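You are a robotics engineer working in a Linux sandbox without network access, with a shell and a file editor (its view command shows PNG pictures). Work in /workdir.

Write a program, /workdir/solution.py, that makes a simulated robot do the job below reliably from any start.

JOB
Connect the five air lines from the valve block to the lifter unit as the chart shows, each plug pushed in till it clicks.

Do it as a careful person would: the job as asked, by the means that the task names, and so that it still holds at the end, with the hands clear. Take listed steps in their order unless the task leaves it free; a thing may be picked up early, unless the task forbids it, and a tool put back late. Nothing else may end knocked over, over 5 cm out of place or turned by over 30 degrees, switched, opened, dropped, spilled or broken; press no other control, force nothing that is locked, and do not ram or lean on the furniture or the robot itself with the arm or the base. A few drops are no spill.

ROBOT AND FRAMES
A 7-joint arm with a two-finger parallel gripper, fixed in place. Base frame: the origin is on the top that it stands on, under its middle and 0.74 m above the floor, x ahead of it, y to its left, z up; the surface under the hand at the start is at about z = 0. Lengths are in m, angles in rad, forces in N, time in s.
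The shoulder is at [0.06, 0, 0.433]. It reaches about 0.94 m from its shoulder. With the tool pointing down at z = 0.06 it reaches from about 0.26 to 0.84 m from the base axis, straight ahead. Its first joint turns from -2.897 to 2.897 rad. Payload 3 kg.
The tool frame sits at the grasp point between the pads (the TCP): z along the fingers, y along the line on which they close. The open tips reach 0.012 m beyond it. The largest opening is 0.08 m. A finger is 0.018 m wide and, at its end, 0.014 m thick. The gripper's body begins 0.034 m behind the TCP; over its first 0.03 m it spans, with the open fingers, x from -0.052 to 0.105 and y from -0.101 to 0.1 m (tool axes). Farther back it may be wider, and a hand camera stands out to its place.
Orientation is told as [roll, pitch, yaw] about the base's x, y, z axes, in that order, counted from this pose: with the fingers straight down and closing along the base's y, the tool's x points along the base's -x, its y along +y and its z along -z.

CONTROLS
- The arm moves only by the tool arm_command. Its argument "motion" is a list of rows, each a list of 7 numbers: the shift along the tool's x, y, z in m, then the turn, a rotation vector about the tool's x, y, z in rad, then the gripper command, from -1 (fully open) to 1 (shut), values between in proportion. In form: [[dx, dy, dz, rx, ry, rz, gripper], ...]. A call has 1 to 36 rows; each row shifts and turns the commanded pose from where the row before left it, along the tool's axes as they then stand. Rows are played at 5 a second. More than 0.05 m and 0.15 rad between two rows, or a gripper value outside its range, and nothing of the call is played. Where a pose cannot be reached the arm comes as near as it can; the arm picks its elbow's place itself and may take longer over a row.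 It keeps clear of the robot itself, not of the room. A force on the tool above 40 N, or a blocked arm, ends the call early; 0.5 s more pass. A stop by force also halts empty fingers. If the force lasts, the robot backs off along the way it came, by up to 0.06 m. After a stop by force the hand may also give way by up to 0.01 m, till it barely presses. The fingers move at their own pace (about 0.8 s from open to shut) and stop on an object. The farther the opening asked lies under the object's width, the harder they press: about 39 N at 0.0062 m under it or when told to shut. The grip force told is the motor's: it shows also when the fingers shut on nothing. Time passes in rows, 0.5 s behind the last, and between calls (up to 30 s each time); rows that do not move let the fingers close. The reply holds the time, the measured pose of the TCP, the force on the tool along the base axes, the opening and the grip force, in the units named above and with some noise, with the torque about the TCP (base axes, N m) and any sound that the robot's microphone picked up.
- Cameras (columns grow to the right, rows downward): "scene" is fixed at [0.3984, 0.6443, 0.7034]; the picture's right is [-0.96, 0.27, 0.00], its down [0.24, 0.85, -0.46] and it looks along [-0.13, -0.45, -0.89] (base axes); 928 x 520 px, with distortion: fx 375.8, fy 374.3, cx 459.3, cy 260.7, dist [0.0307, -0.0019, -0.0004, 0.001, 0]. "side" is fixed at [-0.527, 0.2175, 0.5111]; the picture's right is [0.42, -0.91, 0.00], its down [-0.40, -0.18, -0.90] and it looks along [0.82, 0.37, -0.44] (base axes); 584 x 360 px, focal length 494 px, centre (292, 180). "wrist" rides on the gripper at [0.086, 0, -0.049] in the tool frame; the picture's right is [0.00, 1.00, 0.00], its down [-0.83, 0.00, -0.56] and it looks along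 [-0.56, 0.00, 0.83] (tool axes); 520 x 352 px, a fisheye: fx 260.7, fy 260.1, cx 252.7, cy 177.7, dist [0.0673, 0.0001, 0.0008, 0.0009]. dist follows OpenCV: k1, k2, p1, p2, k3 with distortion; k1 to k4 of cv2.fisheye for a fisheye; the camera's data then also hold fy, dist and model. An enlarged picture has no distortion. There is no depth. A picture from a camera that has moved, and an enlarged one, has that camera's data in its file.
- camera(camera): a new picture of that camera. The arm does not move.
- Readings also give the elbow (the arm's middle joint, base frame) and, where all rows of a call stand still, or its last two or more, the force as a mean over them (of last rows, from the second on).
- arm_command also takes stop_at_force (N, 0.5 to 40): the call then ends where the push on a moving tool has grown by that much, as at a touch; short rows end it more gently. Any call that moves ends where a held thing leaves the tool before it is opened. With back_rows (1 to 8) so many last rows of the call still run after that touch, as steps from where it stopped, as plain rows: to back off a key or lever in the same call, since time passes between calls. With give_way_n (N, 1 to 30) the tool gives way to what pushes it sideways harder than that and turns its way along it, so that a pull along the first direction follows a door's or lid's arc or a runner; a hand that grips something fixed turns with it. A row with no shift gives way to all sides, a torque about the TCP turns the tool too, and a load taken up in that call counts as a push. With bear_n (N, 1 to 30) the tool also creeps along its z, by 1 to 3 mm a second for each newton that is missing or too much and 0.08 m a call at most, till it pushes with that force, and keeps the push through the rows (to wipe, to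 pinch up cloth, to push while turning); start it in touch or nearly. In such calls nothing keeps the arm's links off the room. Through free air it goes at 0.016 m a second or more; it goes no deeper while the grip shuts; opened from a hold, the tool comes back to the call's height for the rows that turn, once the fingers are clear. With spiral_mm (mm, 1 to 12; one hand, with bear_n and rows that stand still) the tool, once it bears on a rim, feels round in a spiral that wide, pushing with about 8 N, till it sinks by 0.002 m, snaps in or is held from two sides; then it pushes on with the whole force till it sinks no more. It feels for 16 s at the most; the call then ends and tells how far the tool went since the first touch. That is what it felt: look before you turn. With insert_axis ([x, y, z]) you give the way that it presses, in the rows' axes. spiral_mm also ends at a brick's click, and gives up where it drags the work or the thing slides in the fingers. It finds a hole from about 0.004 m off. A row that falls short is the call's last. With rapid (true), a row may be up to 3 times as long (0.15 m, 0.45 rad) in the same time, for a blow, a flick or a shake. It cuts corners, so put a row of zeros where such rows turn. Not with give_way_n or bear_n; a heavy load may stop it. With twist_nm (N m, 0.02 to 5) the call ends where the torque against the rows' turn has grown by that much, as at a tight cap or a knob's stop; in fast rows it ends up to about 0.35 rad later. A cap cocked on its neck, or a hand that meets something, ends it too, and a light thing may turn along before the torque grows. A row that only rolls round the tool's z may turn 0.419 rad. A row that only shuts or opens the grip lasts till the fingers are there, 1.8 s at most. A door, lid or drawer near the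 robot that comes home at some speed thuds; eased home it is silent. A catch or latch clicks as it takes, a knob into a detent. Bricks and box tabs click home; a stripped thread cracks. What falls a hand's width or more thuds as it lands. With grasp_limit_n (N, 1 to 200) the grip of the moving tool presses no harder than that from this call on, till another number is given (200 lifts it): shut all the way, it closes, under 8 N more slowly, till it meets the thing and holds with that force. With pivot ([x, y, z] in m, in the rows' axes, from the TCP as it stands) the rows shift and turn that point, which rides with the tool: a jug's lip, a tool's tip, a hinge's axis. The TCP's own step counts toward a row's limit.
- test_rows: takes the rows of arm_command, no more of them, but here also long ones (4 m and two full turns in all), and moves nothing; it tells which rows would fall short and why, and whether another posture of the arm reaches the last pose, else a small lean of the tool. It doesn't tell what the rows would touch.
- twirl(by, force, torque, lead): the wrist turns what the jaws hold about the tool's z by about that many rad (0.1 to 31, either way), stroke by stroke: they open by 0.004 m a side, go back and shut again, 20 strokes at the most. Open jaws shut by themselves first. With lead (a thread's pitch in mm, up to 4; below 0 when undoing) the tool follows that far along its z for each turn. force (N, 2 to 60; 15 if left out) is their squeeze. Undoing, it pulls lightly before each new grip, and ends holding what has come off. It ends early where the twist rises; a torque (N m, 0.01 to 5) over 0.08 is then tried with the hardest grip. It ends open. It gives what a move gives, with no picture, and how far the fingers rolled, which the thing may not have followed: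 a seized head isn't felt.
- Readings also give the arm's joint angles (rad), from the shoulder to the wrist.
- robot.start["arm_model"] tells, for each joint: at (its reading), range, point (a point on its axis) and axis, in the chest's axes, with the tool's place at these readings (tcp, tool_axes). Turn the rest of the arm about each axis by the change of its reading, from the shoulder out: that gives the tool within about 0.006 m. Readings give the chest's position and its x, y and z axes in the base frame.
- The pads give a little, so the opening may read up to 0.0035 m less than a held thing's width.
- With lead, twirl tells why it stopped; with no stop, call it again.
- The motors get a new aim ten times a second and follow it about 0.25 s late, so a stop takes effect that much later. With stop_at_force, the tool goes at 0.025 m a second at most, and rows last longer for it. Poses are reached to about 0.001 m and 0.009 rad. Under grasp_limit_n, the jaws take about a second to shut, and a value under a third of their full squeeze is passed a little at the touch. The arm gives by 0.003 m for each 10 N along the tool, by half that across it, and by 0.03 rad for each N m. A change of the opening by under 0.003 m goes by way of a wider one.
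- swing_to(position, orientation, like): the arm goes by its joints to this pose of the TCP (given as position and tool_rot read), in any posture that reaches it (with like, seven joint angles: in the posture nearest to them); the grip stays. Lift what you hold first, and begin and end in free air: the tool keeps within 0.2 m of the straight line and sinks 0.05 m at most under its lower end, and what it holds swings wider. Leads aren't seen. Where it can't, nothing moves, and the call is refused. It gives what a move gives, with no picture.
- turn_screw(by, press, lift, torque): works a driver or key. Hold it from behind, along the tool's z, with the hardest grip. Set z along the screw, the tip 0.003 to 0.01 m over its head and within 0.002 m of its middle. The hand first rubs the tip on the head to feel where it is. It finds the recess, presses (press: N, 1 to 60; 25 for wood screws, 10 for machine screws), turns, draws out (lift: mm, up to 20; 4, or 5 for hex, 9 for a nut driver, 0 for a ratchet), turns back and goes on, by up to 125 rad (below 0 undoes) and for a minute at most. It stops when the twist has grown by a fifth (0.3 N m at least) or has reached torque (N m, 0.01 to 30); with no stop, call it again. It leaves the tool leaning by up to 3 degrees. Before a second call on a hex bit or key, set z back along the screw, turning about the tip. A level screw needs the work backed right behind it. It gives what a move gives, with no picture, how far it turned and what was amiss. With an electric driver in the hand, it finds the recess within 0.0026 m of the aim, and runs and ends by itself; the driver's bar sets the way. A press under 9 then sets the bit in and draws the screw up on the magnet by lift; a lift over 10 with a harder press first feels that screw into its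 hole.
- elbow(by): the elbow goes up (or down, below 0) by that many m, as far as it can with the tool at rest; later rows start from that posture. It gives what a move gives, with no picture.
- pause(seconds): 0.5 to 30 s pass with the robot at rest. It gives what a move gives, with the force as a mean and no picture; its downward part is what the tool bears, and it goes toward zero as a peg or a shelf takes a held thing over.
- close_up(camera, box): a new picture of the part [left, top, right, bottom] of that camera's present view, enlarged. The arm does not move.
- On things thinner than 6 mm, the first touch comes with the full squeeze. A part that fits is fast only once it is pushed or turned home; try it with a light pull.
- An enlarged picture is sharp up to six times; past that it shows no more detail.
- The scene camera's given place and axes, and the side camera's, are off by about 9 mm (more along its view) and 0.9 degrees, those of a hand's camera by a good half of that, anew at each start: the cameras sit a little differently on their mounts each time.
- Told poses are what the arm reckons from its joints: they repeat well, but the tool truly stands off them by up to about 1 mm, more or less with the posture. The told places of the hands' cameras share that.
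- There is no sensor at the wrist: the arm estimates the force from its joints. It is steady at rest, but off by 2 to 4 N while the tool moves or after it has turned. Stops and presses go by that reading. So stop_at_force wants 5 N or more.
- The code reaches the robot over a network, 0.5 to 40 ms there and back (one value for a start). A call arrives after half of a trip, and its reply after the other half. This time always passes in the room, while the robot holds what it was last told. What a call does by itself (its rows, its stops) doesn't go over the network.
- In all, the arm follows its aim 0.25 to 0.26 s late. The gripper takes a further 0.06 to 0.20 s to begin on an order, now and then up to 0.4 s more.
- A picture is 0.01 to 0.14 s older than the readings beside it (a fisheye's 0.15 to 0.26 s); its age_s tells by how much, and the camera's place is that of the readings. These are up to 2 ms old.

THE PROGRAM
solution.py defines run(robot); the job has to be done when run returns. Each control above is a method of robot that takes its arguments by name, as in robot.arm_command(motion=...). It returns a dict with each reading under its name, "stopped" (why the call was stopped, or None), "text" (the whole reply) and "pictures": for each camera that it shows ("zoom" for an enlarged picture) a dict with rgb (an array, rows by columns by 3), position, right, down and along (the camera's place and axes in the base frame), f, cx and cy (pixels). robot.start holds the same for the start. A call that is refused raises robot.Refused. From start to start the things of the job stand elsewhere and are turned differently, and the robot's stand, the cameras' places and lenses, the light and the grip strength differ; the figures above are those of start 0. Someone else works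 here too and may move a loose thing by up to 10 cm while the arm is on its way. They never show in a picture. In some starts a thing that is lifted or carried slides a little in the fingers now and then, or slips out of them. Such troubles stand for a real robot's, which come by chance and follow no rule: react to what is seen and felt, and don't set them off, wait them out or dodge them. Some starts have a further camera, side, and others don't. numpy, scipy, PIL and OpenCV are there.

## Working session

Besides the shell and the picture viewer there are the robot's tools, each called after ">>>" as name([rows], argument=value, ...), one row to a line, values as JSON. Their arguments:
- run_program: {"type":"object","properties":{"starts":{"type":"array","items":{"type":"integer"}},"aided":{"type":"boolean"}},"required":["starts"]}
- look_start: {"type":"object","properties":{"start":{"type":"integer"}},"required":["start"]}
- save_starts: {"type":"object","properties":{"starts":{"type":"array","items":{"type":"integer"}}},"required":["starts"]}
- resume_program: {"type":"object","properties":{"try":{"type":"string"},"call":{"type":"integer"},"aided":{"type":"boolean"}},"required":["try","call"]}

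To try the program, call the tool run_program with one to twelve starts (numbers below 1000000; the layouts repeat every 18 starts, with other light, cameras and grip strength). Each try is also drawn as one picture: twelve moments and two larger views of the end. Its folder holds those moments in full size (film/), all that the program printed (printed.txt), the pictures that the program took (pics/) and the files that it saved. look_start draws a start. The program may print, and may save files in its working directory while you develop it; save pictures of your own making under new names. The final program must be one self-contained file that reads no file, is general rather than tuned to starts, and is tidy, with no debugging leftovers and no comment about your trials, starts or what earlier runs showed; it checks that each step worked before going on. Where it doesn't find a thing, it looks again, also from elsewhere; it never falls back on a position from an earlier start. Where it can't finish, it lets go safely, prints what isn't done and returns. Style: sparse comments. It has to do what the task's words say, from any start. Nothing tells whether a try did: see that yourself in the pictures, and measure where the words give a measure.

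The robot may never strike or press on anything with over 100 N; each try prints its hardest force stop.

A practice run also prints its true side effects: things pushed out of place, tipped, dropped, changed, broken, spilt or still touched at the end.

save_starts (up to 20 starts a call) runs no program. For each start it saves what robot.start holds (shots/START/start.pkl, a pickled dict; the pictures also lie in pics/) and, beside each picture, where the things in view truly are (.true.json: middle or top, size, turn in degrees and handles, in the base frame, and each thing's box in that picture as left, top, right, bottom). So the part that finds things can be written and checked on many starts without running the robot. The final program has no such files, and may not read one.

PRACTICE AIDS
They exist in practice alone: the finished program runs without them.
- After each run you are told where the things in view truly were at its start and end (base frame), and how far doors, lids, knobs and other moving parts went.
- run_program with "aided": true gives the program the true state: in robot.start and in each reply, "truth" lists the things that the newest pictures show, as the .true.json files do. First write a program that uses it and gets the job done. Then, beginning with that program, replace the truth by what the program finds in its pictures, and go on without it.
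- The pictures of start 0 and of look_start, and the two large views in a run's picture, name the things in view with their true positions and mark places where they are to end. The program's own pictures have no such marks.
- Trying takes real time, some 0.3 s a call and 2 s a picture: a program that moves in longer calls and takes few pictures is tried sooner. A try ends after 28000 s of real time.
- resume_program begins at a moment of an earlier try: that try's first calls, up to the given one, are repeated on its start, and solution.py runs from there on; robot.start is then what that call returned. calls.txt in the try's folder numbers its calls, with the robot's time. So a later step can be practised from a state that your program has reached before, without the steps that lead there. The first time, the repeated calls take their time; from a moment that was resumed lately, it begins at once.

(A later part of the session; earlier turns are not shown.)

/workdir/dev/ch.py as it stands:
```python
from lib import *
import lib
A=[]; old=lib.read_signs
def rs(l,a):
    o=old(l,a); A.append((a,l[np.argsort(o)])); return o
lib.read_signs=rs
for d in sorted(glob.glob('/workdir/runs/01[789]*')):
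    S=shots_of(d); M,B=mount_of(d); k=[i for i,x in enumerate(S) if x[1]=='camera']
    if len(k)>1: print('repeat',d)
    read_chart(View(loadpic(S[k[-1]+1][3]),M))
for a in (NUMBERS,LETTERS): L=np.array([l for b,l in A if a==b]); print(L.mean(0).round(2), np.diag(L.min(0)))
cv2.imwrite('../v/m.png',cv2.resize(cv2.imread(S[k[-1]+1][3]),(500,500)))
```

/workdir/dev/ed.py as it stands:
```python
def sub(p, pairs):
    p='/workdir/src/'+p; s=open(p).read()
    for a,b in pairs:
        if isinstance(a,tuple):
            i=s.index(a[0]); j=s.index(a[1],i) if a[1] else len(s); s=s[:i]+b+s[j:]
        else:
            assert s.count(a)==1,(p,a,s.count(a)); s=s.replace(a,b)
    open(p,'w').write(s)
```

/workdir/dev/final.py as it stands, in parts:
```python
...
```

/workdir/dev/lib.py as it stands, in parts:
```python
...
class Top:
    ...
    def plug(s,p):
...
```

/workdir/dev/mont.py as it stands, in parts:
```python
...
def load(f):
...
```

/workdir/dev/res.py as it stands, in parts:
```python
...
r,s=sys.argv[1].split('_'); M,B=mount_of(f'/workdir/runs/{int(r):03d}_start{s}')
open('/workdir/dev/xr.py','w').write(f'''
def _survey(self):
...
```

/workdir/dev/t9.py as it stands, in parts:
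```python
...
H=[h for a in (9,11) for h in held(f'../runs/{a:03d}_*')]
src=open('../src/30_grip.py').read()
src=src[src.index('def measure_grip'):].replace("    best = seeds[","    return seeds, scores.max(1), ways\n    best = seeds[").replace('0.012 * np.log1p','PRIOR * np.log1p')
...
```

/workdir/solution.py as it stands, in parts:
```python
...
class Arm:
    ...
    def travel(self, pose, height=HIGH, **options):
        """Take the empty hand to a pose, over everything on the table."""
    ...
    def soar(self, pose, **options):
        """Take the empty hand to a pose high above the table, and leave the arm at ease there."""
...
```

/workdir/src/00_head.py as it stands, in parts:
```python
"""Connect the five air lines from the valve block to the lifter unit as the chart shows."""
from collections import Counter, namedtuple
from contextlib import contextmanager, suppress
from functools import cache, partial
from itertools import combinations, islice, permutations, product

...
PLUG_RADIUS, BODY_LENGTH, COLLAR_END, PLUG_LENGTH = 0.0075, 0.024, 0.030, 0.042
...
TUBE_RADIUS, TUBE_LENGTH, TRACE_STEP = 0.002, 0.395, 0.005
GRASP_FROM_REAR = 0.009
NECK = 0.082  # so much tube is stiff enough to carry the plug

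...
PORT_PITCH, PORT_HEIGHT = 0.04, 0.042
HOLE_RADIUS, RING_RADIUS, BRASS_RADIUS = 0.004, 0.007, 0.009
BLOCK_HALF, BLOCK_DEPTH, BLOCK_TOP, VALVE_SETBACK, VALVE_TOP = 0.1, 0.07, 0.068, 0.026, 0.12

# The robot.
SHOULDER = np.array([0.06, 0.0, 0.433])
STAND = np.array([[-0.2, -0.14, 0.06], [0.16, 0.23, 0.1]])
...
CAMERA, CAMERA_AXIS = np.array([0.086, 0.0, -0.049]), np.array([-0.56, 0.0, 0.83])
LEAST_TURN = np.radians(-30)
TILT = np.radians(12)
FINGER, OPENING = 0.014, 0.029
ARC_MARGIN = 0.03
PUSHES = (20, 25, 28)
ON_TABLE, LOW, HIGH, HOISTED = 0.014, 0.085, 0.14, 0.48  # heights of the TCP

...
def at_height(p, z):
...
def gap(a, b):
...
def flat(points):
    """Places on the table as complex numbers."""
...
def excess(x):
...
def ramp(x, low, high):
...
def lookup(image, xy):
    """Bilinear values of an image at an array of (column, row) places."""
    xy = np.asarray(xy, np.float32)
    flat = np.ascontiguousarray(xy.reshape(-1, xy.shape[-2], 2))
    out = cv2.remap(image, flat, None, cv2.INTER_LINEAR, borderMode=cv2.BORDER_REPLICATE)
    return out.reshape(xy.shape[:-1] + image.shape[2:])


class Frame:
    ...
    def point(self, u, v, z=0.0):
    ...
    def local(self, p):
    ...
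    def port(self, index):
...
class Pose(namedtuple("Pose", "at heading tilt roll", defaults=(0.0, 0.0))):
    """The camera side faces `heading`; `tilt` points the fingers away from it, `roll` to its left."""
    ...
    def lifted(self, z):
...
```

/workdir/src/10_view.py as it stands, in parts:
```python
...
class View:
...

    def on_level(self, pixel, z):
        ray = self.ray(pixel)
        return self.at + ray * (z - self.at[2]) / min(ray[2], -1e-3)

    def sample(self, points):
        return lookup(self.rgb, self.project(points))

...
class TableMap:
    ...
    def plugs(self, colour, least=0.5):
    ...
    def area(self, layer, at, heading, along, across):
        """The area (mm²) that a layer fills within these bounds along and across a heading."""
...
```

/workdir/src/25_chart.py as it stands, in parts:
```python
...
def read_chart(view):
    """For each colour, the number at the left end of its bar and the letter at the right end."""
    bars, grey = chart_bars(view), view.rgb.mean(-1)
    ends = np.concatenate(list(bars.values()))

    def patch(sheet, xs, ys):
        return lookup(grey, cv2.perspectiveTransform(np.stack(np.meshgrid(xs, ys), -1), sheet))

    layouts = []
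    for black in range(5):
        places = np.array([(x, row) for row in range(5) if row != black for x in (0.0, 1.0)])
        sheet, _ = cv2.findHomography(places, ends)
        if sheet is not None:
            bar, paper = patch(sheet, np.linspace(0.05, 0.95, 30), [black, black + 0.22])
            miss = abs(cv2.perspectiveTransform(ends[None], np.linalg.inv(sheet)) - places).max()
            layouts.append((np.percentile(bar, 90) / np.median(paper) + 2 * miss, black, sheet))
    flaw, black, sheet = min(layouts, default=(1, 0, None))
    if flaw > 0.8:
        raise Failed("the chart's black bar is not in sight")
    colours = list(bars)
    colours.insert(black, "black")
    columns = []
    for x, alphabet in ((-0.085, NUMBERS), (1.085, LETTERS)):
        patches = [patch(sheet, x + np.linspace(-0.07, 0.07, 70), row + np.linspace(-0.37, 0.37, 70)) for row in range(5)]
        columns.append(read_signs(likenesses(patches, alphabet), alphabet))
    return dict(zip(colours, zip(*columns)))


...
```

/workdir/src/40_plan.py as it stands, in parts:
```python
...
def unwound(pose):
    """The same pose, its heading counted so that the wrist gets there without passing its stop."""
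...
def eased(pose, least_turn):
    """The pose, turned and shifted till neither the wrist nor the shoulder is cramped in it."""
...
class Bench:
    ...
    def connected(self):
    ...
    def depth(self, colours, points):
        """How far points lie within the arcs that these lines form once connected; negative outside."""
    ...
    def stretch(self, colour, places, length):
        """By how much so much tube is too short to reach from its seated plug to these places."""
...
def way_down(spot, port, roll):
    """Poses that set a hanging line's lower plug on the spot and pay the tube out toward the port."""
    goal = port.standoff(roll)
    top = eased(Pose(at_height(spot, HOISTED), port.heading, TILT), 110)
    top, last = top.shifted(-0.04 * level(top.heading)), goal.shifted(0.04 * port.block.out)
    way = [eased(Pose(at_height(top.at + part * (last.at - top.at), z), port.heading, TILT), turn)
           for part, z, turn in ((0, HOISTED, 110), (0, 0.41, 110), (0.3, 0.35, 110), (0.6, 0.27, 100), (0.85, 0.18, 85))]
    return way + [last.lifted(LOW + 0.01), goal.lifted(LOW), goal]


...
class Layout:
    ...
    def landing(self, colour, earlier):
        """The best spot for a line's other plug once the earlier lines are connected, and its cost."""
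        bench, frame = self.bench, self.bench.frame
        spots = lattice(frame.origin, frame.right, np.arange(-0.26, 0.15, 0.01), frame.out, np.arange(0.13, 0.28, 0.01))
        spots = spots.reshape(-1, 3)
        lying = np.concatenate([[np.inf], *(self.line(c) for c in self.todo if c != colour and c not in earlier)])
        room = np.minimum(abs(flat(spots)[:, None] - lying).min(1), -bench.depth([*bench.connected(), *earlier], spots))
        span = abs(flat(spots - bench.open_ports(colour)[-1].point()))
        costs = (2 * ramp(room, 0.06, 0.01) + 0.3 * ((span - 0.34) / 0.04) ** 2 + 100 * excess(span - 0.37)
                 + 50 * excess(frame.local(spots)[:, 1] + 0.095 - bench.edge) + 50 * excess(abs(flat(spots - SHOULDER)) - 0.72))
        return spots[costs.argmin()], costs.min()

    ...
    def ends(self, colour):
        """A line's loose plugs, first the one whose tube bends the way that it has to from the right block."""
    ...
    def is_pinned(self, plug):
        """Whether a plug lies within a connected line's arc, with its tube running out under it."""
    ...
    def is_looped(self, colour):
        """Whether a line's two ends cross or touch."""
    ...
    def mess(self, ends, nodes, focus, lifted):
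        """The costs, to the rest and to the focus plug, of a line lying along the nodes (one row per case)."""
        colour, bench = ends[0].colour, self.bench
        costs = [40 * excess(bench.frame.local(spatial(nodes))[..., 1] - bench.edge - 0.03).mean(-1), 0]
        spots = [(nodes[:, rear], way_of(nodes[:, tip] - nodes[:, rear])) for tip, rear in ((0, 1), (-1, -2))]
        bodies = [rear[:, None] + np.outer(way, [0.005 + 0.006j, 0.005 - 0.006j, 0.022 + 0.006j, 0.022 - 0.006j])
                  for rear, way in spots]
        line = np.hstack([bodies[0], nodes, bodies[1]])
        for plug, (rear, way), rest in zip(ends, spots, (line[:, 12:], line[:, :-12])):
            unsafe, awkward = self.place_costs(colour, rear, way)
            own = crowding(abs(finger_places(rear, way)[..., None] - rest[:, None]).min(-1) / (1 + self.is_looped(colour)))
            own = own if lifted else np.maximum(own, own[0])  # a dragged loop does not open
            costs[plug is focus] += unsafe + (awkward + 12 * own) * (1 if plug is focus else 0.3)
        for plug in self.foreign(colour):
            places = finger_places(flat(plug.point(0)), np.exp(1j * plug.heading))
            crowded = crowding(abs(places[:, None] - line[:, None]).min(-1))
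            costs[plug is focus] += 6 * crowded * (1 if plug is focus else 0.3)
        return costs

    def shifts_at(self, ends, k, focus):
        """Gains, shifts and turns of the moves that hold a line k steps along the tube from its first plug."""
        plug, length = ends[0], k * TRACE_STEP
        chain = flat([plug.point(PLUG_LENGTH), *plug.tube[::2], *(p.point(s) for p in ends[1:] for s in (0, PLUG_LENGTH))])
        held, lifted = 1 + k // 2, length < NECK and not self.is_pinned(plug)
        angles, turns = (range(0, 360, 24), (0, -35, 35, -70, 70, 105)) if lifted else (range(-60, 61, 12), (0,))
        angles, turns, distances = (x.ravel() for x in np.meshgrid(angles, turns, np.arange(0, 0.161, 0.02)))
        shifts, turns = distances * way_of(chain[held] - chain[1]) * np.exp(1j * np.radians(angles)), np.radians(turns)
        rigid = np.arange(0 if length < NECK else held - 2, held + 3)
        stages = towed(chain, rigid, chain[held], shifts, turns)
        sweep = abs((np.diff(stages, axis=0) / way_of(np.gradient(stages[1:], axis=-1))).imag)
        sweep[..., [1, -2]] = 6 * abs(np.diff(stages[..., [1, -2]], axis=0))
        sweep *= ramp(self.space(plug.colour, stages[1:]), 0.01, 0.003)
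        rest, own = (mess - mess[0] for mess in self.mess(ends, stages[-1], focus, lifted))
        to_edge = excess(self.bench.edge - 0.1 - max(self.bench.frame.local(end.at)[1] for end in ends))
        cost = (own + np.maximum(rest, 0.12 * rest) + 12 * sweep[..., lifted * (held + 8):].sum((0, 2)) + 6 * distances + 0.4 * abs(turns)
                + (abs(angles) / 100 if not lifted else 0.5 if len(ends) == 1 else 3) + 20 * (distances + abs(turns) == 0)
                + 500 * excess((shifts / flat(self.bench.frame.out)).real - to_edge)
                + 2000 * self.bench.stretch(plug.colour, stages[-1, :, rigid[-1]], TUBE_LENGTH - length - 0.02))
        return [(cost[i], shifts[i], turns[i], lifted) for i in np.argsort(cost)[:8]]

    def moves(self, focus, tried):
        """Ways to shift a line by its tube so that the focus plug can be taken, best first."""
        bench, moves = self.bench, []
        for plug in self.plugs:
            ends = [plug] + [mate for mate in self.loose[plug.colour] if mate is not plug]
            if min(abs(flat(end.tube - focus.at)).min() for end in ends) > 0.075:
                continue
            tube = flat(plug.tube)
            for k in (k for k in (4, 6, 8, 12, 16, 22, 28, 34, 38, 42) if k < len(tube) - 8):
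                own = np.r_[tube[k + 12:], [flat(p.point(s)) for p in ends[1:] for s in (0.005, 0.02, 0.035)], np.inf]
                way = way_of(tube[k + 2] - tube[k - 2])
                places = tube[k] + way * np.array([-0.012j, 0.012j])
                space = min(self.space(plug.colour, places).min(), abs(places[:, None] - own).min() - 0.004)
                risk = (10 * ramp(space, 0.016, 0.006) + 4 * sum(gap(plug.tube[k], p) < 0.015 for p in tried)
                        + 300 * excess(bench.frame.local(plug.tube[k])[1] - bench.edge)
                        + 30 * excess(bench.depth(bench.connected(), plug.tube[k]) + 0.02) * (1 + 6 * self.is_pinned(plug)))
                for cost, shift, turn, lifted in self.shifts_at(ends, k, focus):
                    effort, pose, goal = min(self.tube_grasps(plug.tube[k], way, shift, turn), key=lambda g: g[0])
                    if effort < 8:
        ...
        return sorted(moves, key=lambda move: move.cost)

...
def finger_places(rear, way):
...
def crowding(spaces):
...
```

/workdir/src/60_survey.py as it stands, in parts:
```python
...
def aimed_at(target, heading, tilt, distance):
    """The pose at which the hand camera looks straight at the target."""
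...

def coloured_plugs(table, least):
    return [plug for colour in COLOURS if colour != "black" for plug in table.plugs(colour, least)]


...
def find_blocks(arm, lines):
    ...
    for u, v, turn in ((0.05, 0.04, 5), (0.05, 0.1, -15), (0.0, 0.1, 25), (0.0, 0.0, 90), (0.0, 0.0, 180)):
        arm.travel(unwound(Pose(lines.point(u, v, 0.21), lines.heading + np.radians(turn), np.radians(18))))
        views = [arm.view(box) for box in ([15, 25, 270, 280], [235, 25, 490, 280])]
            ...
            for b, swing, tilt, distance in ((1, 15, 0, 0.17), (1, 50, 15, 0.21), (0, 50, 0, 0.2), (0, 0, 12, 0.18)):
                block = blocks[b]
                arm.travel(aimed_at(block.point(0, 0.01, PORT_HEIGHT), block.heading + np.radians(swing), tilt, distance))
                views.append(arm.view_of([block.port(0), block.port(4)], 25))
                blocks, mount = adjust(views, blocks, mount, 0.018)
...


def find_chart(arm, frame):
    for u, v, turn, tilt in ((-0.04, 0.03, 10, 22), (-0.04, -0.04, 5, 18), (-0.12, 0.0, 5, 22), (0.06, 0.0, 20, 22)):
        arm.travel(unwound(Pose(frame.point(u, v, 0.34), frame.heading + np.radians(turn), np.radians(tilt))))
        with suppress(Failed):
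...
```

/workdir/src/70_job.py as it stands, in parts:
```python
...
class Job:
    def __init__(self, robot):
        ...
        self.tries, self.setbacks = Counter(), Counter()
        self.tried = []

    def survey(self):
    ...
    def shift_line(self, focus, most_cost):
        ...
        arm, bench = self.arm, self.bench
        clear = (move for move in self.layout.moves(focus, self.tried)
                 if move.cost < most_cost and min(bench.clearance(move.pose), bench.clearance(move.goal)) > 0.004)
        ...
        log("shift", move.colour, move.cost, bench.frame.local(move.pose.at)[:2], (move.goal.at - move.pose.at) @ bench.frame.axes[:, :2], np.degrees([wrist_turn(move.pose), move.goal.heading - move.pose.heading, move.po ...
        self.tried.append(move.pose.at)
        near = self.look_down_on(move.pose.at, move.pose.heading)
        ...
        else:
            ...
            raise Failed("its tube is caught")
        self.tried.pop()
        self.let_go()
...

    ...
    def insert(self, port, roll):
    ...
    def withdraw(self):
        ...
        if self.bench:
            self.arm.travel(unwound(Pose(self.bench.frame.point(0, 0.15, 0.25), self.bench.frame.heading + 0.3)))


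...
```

```bash
cd /workdir && python - <<'EOF'
import pickle,glob,numpy as np
for d in sorted(glob.glob('runs/01[0-9]_*')):
    try: R=pickle.load(open(d+'/rec.pkl','rb'))
    except: continue
    last={}
    for i,(n,k,r) in enumerate(R):
        if 'position' in r and (r['position'][2]<0.06 or r['width']<0.02): last={}
        for t in r.get('truth') or []:
            if 'plug' in t['name'] or n not in('start','camera','close_up'): continue
            c=np.array(t['centre'])
            if t['name'] in last and np.linalg.norm(c-last[t['name']])>0.015: print(d,i,t['name'],(c-last[t['name']]).round(3))
            last[t['name']]=c
EOF
awk 'length>120 {print NR": "$0}' solution.py
```

```text
376:         return all(self.area(self.lines, plug.point(0), plug.heading, (0.028, PLUG_LENGTH), (c - 0.002, c + 0.002)) > 2.5
594:         patches = [patch(sheet, x + np.linspace(-0.07, 0.07, 70), row + np.linspace(-0.37, 0.37, 70)) for row in range(5)]
635: TINTS = {"red": (1, -1, 0), "blue": (-1, 0, 1), "yellow": (0.5, 0.5, -1), "black": (-0.3, -0.4, -0.3), "green": (-1, 1, 0)}
839:            for part, z, turn in ((0, HOISTED, 110), (0, 0.41, 110), (0.3, 0.35, 110), (0.6, 0.27, 100), (0.85, 0.18, 85))]
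909:                  + 50 * excess(frame.local(spots)[:, 1] + 0.095 - bench.edge) + 50 * excess(abs(flat(spots - SHOULDER)) - 0.72))
975:             own = crowding(abs(finger_places(rear, way)[..., None] - rest[:, None]).min(-1) / (1 + self.is_looped(colour)))
987:         chain = flat([plug.point(PLUG_LENGTH), *plug.tube[::2], *(p.point(s) for p in ends[1:] for s in (0, PLUG_LENGTH))])
999:         cost = (own + np.maximum(rest, 0.12 * rest) + 12 * sweep[..., lifted * (held + 8):].sum((0, 2)) + 6 * distances + 0.4 * abs(turns)
1000:                 + (abs(angles) / 100 if not lifted else 0.5 if len(ends) == 1 else 3) + 20 * (distances + abs(turns) == 0)
1020:                         + 30 * excess(bench.depth(bench.connected(), plug.tube[k]) + 0.02) * (1 + 6 * self.is_pinned(plug)))
1197:                 arm.travel(aimed_at(block.point(0, 0.01, PORT_HEIGHT), block.heading + np.radians(swing), tilt, distance))
1234:         for u, v, turn, tilt, least in ((0, 0.17, 6, -9, 0.55), (-0.06, 0.09, 6, -16, 0.5), (0.04, 0.13, 20, -12, 0.45)):
1433:             arm.travel(unwound(Pose(block.point(0, -0.04, 0.19), block.heading + 0.1, np.radians(-15))), opening=OPENING)
```

```bash
cd /workdir/dev && A="19_1:64 19_1:188 19_2:107 19_9:114 19_9:306 18_35:236 18_40:69" && python t8.py $A | sed 's/ t .*//' > /tmp/a.txt; cp -r ../src /tmp/src_021; cat > /tmp/e.py <<'EOF'
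import sys; sys.path.insert(0,'/workdir/dev')
from ed import sub
sub('00_head.py',[('BLOCK_HALF, BLOCK_DEPTH, BLOCK_TOP, VALVE_SETBACK, VALVE_TOP = 0.1, 0.07, 0.068','BLOCK_HALF, BLOCK_TOP, VALVE_SETBACK, VALVE_TOP = 0.1, 0.068'),
('''"""Connect the five air lines from the valve block to the lifter unit as the chart shows."""''',
'''"""Connect the five air lines from the valve block to the lifter unit as the chart shows.

The hand camera finds the ports, their labels, the chart and the plugs. Each line is lifted clear of the others by one
plug, which goes into the right-hand block; its other plug then goes into the left-hand one.
"""'''),
('''    flat = np.ascontiguousarray(xy.reshape(-1, xy.shape[-2], 2))
    out = cv2.remap(image, flat, None''','''    grid = np.ascontiguousarray(xy.reshape(-1, xy.shape[-2], 2))
    out = cv2.remap(image, grid, None'''),
('''LEAST_TURN = np.radians(-30)
TILT = np.radians(12)
FINGER, OPENING = 0.014, 0.029
ARC_MARGIN = 0.03
PUSHES = (20, 25, 28)
''','''FINGER = 0.014
LEAST_TURN = np.radians(-30)

# The handling.
TILT, OPENING, GRASP_FROM_REAR = np.radians(12), 0.029, 0.009
ARC_MARGIN = 0.03  # between a loose plug and a connected line
PUSHES = (20, 25, 28)  # N
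'''),('GRASP_FROM_REAR = 0.009\nNECK','NECK'),('# The robot.\n','# The robot; its stand and its hand are boxes, given by two corners.\n')])
sub('10_view.py',[(('    def on_level(','    def sample('),''),
('''        return all(self.area(self.lines, plug.point(0), plug.heading, (0.028, PLUG_LENGTH), (c - 0.002, c + 0.002)) > 2.5
                   for c in (-0.01, 0, 0.01))''','''        strips = ((-0.012, -0.008), (-0.002, 0.002), (0.008, 0.012))
        return all(self.area(self.lines, plug.point(0), plug.heading, (0.028, PLUG_LENGTH), s) > 2.5 for s in strips)''')])
sub('25_chart.py',[('''        patches = [patch(sheet, x + np.linspace(-0.07, 0.07, 70), row + np.linspace(-0.37, 0.37, 70)) for row in range(5)]
''','''        patches = [patch(sheet, x + 0.07 * span, row + 0.37 * span) for row in range(5)]
'''),('    columns = []\n','    columns, span = [], np.linspace(-1, 1, 70)\n')])
sub('30_grip.py',[(' "black": (-0.3, -0.4, -0.3),','\n         "black": (-0.3, -0.4, -0.3),')])
sub('40_plan.py',[('''    way = [eased(Pose(at_height(top.at + part * (last.at - top.at), z), port.heading, TILT), turn)
           for part, z, turn in ((0, HOISTED, 110), (0, 0.41, 110), (0.3, 0.35, 110), (0.6, 0.27, 100), (0.85, 0.18, 85))]
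''','''    stages = ((0, HOISTED, 110), (0, 0.41, 110), (0.3, 0.35, 110), (0.6, 0.27, 100), (0.85, 0.18, 85))
    way = [eased(Pose(at_height(top.at + part * (last.at - top.at), z), port.heading, TILT), turn)
           for part, z, turn in stages]
'''),
(('        costs = (2 * ramp(room, 0.06, 0.01)','        return spots[costs.argmin()]'),
'''        too_far = excess(frame.local(spots)[:, 1] + 0.095 - bench.edge) + excess(abs(flat(spots - SHOULDER)) - 0.72)
        costs = 2 * ramp(room, 0.06, 0.01) + 0.3 * ((span - 0.34) / 0.04) ** 2 + 100 * excess(span - 0.37) + 50 * too_far
'''),
(('            own = crowding(abs(finger_places','            own = own if lifted'),
'''            to_rest = abs(finger_places(rear, way)[..., None] - rest[:, None]).min(-1)
            own = crowding(to_rest / 2 if self.is_looped(colour) else to_rest)
'''),
('''        chain = flat([plug.point(PLUG_LENGTH), *plug.tube[::2], *(p.point(s) for p in ends[1:] for s in (0, PLUG_LENGTH))])
''','''        far_end = [mate.point(s) for mate in ends[1:] for s in (0, PLUG_LENGTH)]
        chain = flat([plug.point(PLUG_LENGTH), *plug.tube[::2], *far_end])
'''),
('"""Gains, shifts and turns of the moves that hold a line k steps along the tube from its first plug."""','"""The best moves that hold a line k steps along the tube from its first plug: cost, shift, turn, lifted."""'),
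(('        cost = (own + np.maximum(rest','        return [(cost[i]'),
'''        mess = own + np.maximum(rest, 0.12 * rest) + 12 * sweep[..., lifted * (held + 8):].sum((0, 2))
        effort = 6 * distances + 0.4 * abs(turns) + 20 * (distances + abs(turns) == 0)
        effort += (0.5 if len(ends) == 1 else 3) if lifted else abs(angles) / 100
        danger = (500 * excess((shifts / flat(self.bench.frame.out)).real - to_edge)
                  + 2000 * self.bench.stretch(plug.colour, stages[-1, :, rigid[-1]], TUBE_LENGTH - length - 0.02))
        cost = mess + effort + danger
'''),
('rest, own = (mess - mess[0] for mess in self.mess(','rest, own = (costs - costs[0] for costs in self.mess('),
(('                risk = (10 * ramp(space','                for cost, shift, turn, lifted in'),
'''                within_arcs = excess(bench.depth(bench.connected(), plug.tube[k]) + 0.02)
                risk = (10 * ramp(space, 0.016, 0.006) + 4 * sum(gap(plug.tube[k], p) < 0.015 for p in tried)
                        + 300 * excess(bench.frame.local(plug.tube[k])[1] - bench.edge)
                        + (210 if self.is_pinned(plug) else 30) * within_arcs)
''')])
sub('60_survey.py',[('''                block = blocks[b]
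                arm.travel(aimed_at(block.point(0, 0.01, PORT_HEIGHT), block.heading + np.radians(swing), tilt, distance))
''','''                block, heading = blocks[b], blocks[b].heading + np.radians(swing)
                arm.travel(aimed_at(block.point(0, 0.01, PORT_HEIGHT), heading, tilt, distance))
'''),
('''def coloured_plugs(''','''def lookout(frame, u, v, z, turn, tilt):
    return unwound(Pose(frame.point(u, v, z), frame.heading + np.radians(turn), np.radians(tilt)))


def coloured_plugs('''),
('arm.travel(unwound(Pose(lines.point(u, v, 0.21), lines.heading + np.radians(turn), np.radians(18))))','arm.travel(lookout(lines, u, v, 0.21, turn, 18))'),
('arm.travel(unwound(Pose(frame.point(u, v, 0.34), frame.heading + np.radians(turn), np.radians(tilt))))','arm.travel(lookout(frame, u, v, 0.34, turn, tilt))')])
sub('70_job.py',[('''        for u, v, turn, tilt, least in ((0, 0.17, 6, -9, 0.55), (-0.06, 0.09, 6, -16, 0.5), (0.04, 0.13, 20, -12, 0.45)):
            arm.soar(unwound(Pose(frame.point(u, v, 0.34), frame.heading + np.radians(turn), np.radians(tilt))))
''','''        looks = ((0, 0.17, 6, -9, 0.55), (-0.06, 0.09, 6, -16, 0.5), (0.04, 0.13, 20, -12, 0.45))
        for u, v, turn, tilt, least in looks:
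            arm.soar(lookout(frame, u, v, 0.34, turn, tilt))
'''),
('arm.travel(unwound(Pose(block.point(0, -0.04, 0.19), block.heading + 0.1, np.radians(-15))), opening=OPENING)','arm.travel(lookout(block, 0, -0.04, 0.19, 6, -15), opening=OPENING)'),
('self.arm.travel(unwound(Pose(self.bench.frame.point(0, 0.15, 0.25), self.bench.frame.heading + 0.3)))','self.arm.travel(lookout(self.bench.frame, 0, 0.15, 0.25, 17, 0))'),
('        self.tried = []\n','        self.missed = []  # places where taking a tube did not work\n'),
('focus, self.tried)','focus, self.missed)'),('self.tried.append','self.missed.append'),('self.tried.pop','self.missed.pop')])
sub('40_plan.py',[('def moves(self, focus, tried)','def moves(self, focus, missed)'),('for p in tried)','for p in missed)')])
EOF
python /tmp/e.py && python t8.py $A | sed 's/ t .*//' > /tmp/b.txt; diff /tmp/a.txt /tmp/b.txt && echo same; python final.py; awk 'length>120 {print NR": "$0}' ../solution.py; python ch.py | tail -1
```

```text
same
once: ['run']
1535 lines; long: [(912, 121)]
912:         costs = 2 * ramp(room, 0.06, 0.01) + 0.3 * ((span - 0.34) / 0.04) ** 2 + 100 * excess(span - 0.37) + 50 * too_far
 [-0.03  0.26  0.25  0.05  0.75]] [0.804 0.694 0.78  0.649 0.692]
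```

```bash
cd /workdir/dev && python - <<'EOF'
from ed import sub
sub('40_plan.py',[('''        costs = 2 * ramp(room, 0.06, 0.01) + 0.3 * ((span - 0.34) / 0.04) ** 2 + 100 * excess(span - 0.37) + 50 * too_far
''','''        misfit = 0.3 * ((span - 0.34) / 0.04) ** 2 + 100 * excess(span - 0.37)
        costs = 2 * ramp(room, 0.06, 0.01) + misfit + 50 * too_far
''')])
EOF
python final.py; python build.py
```

```text
once: ['run']
1536 lines; long: []
```

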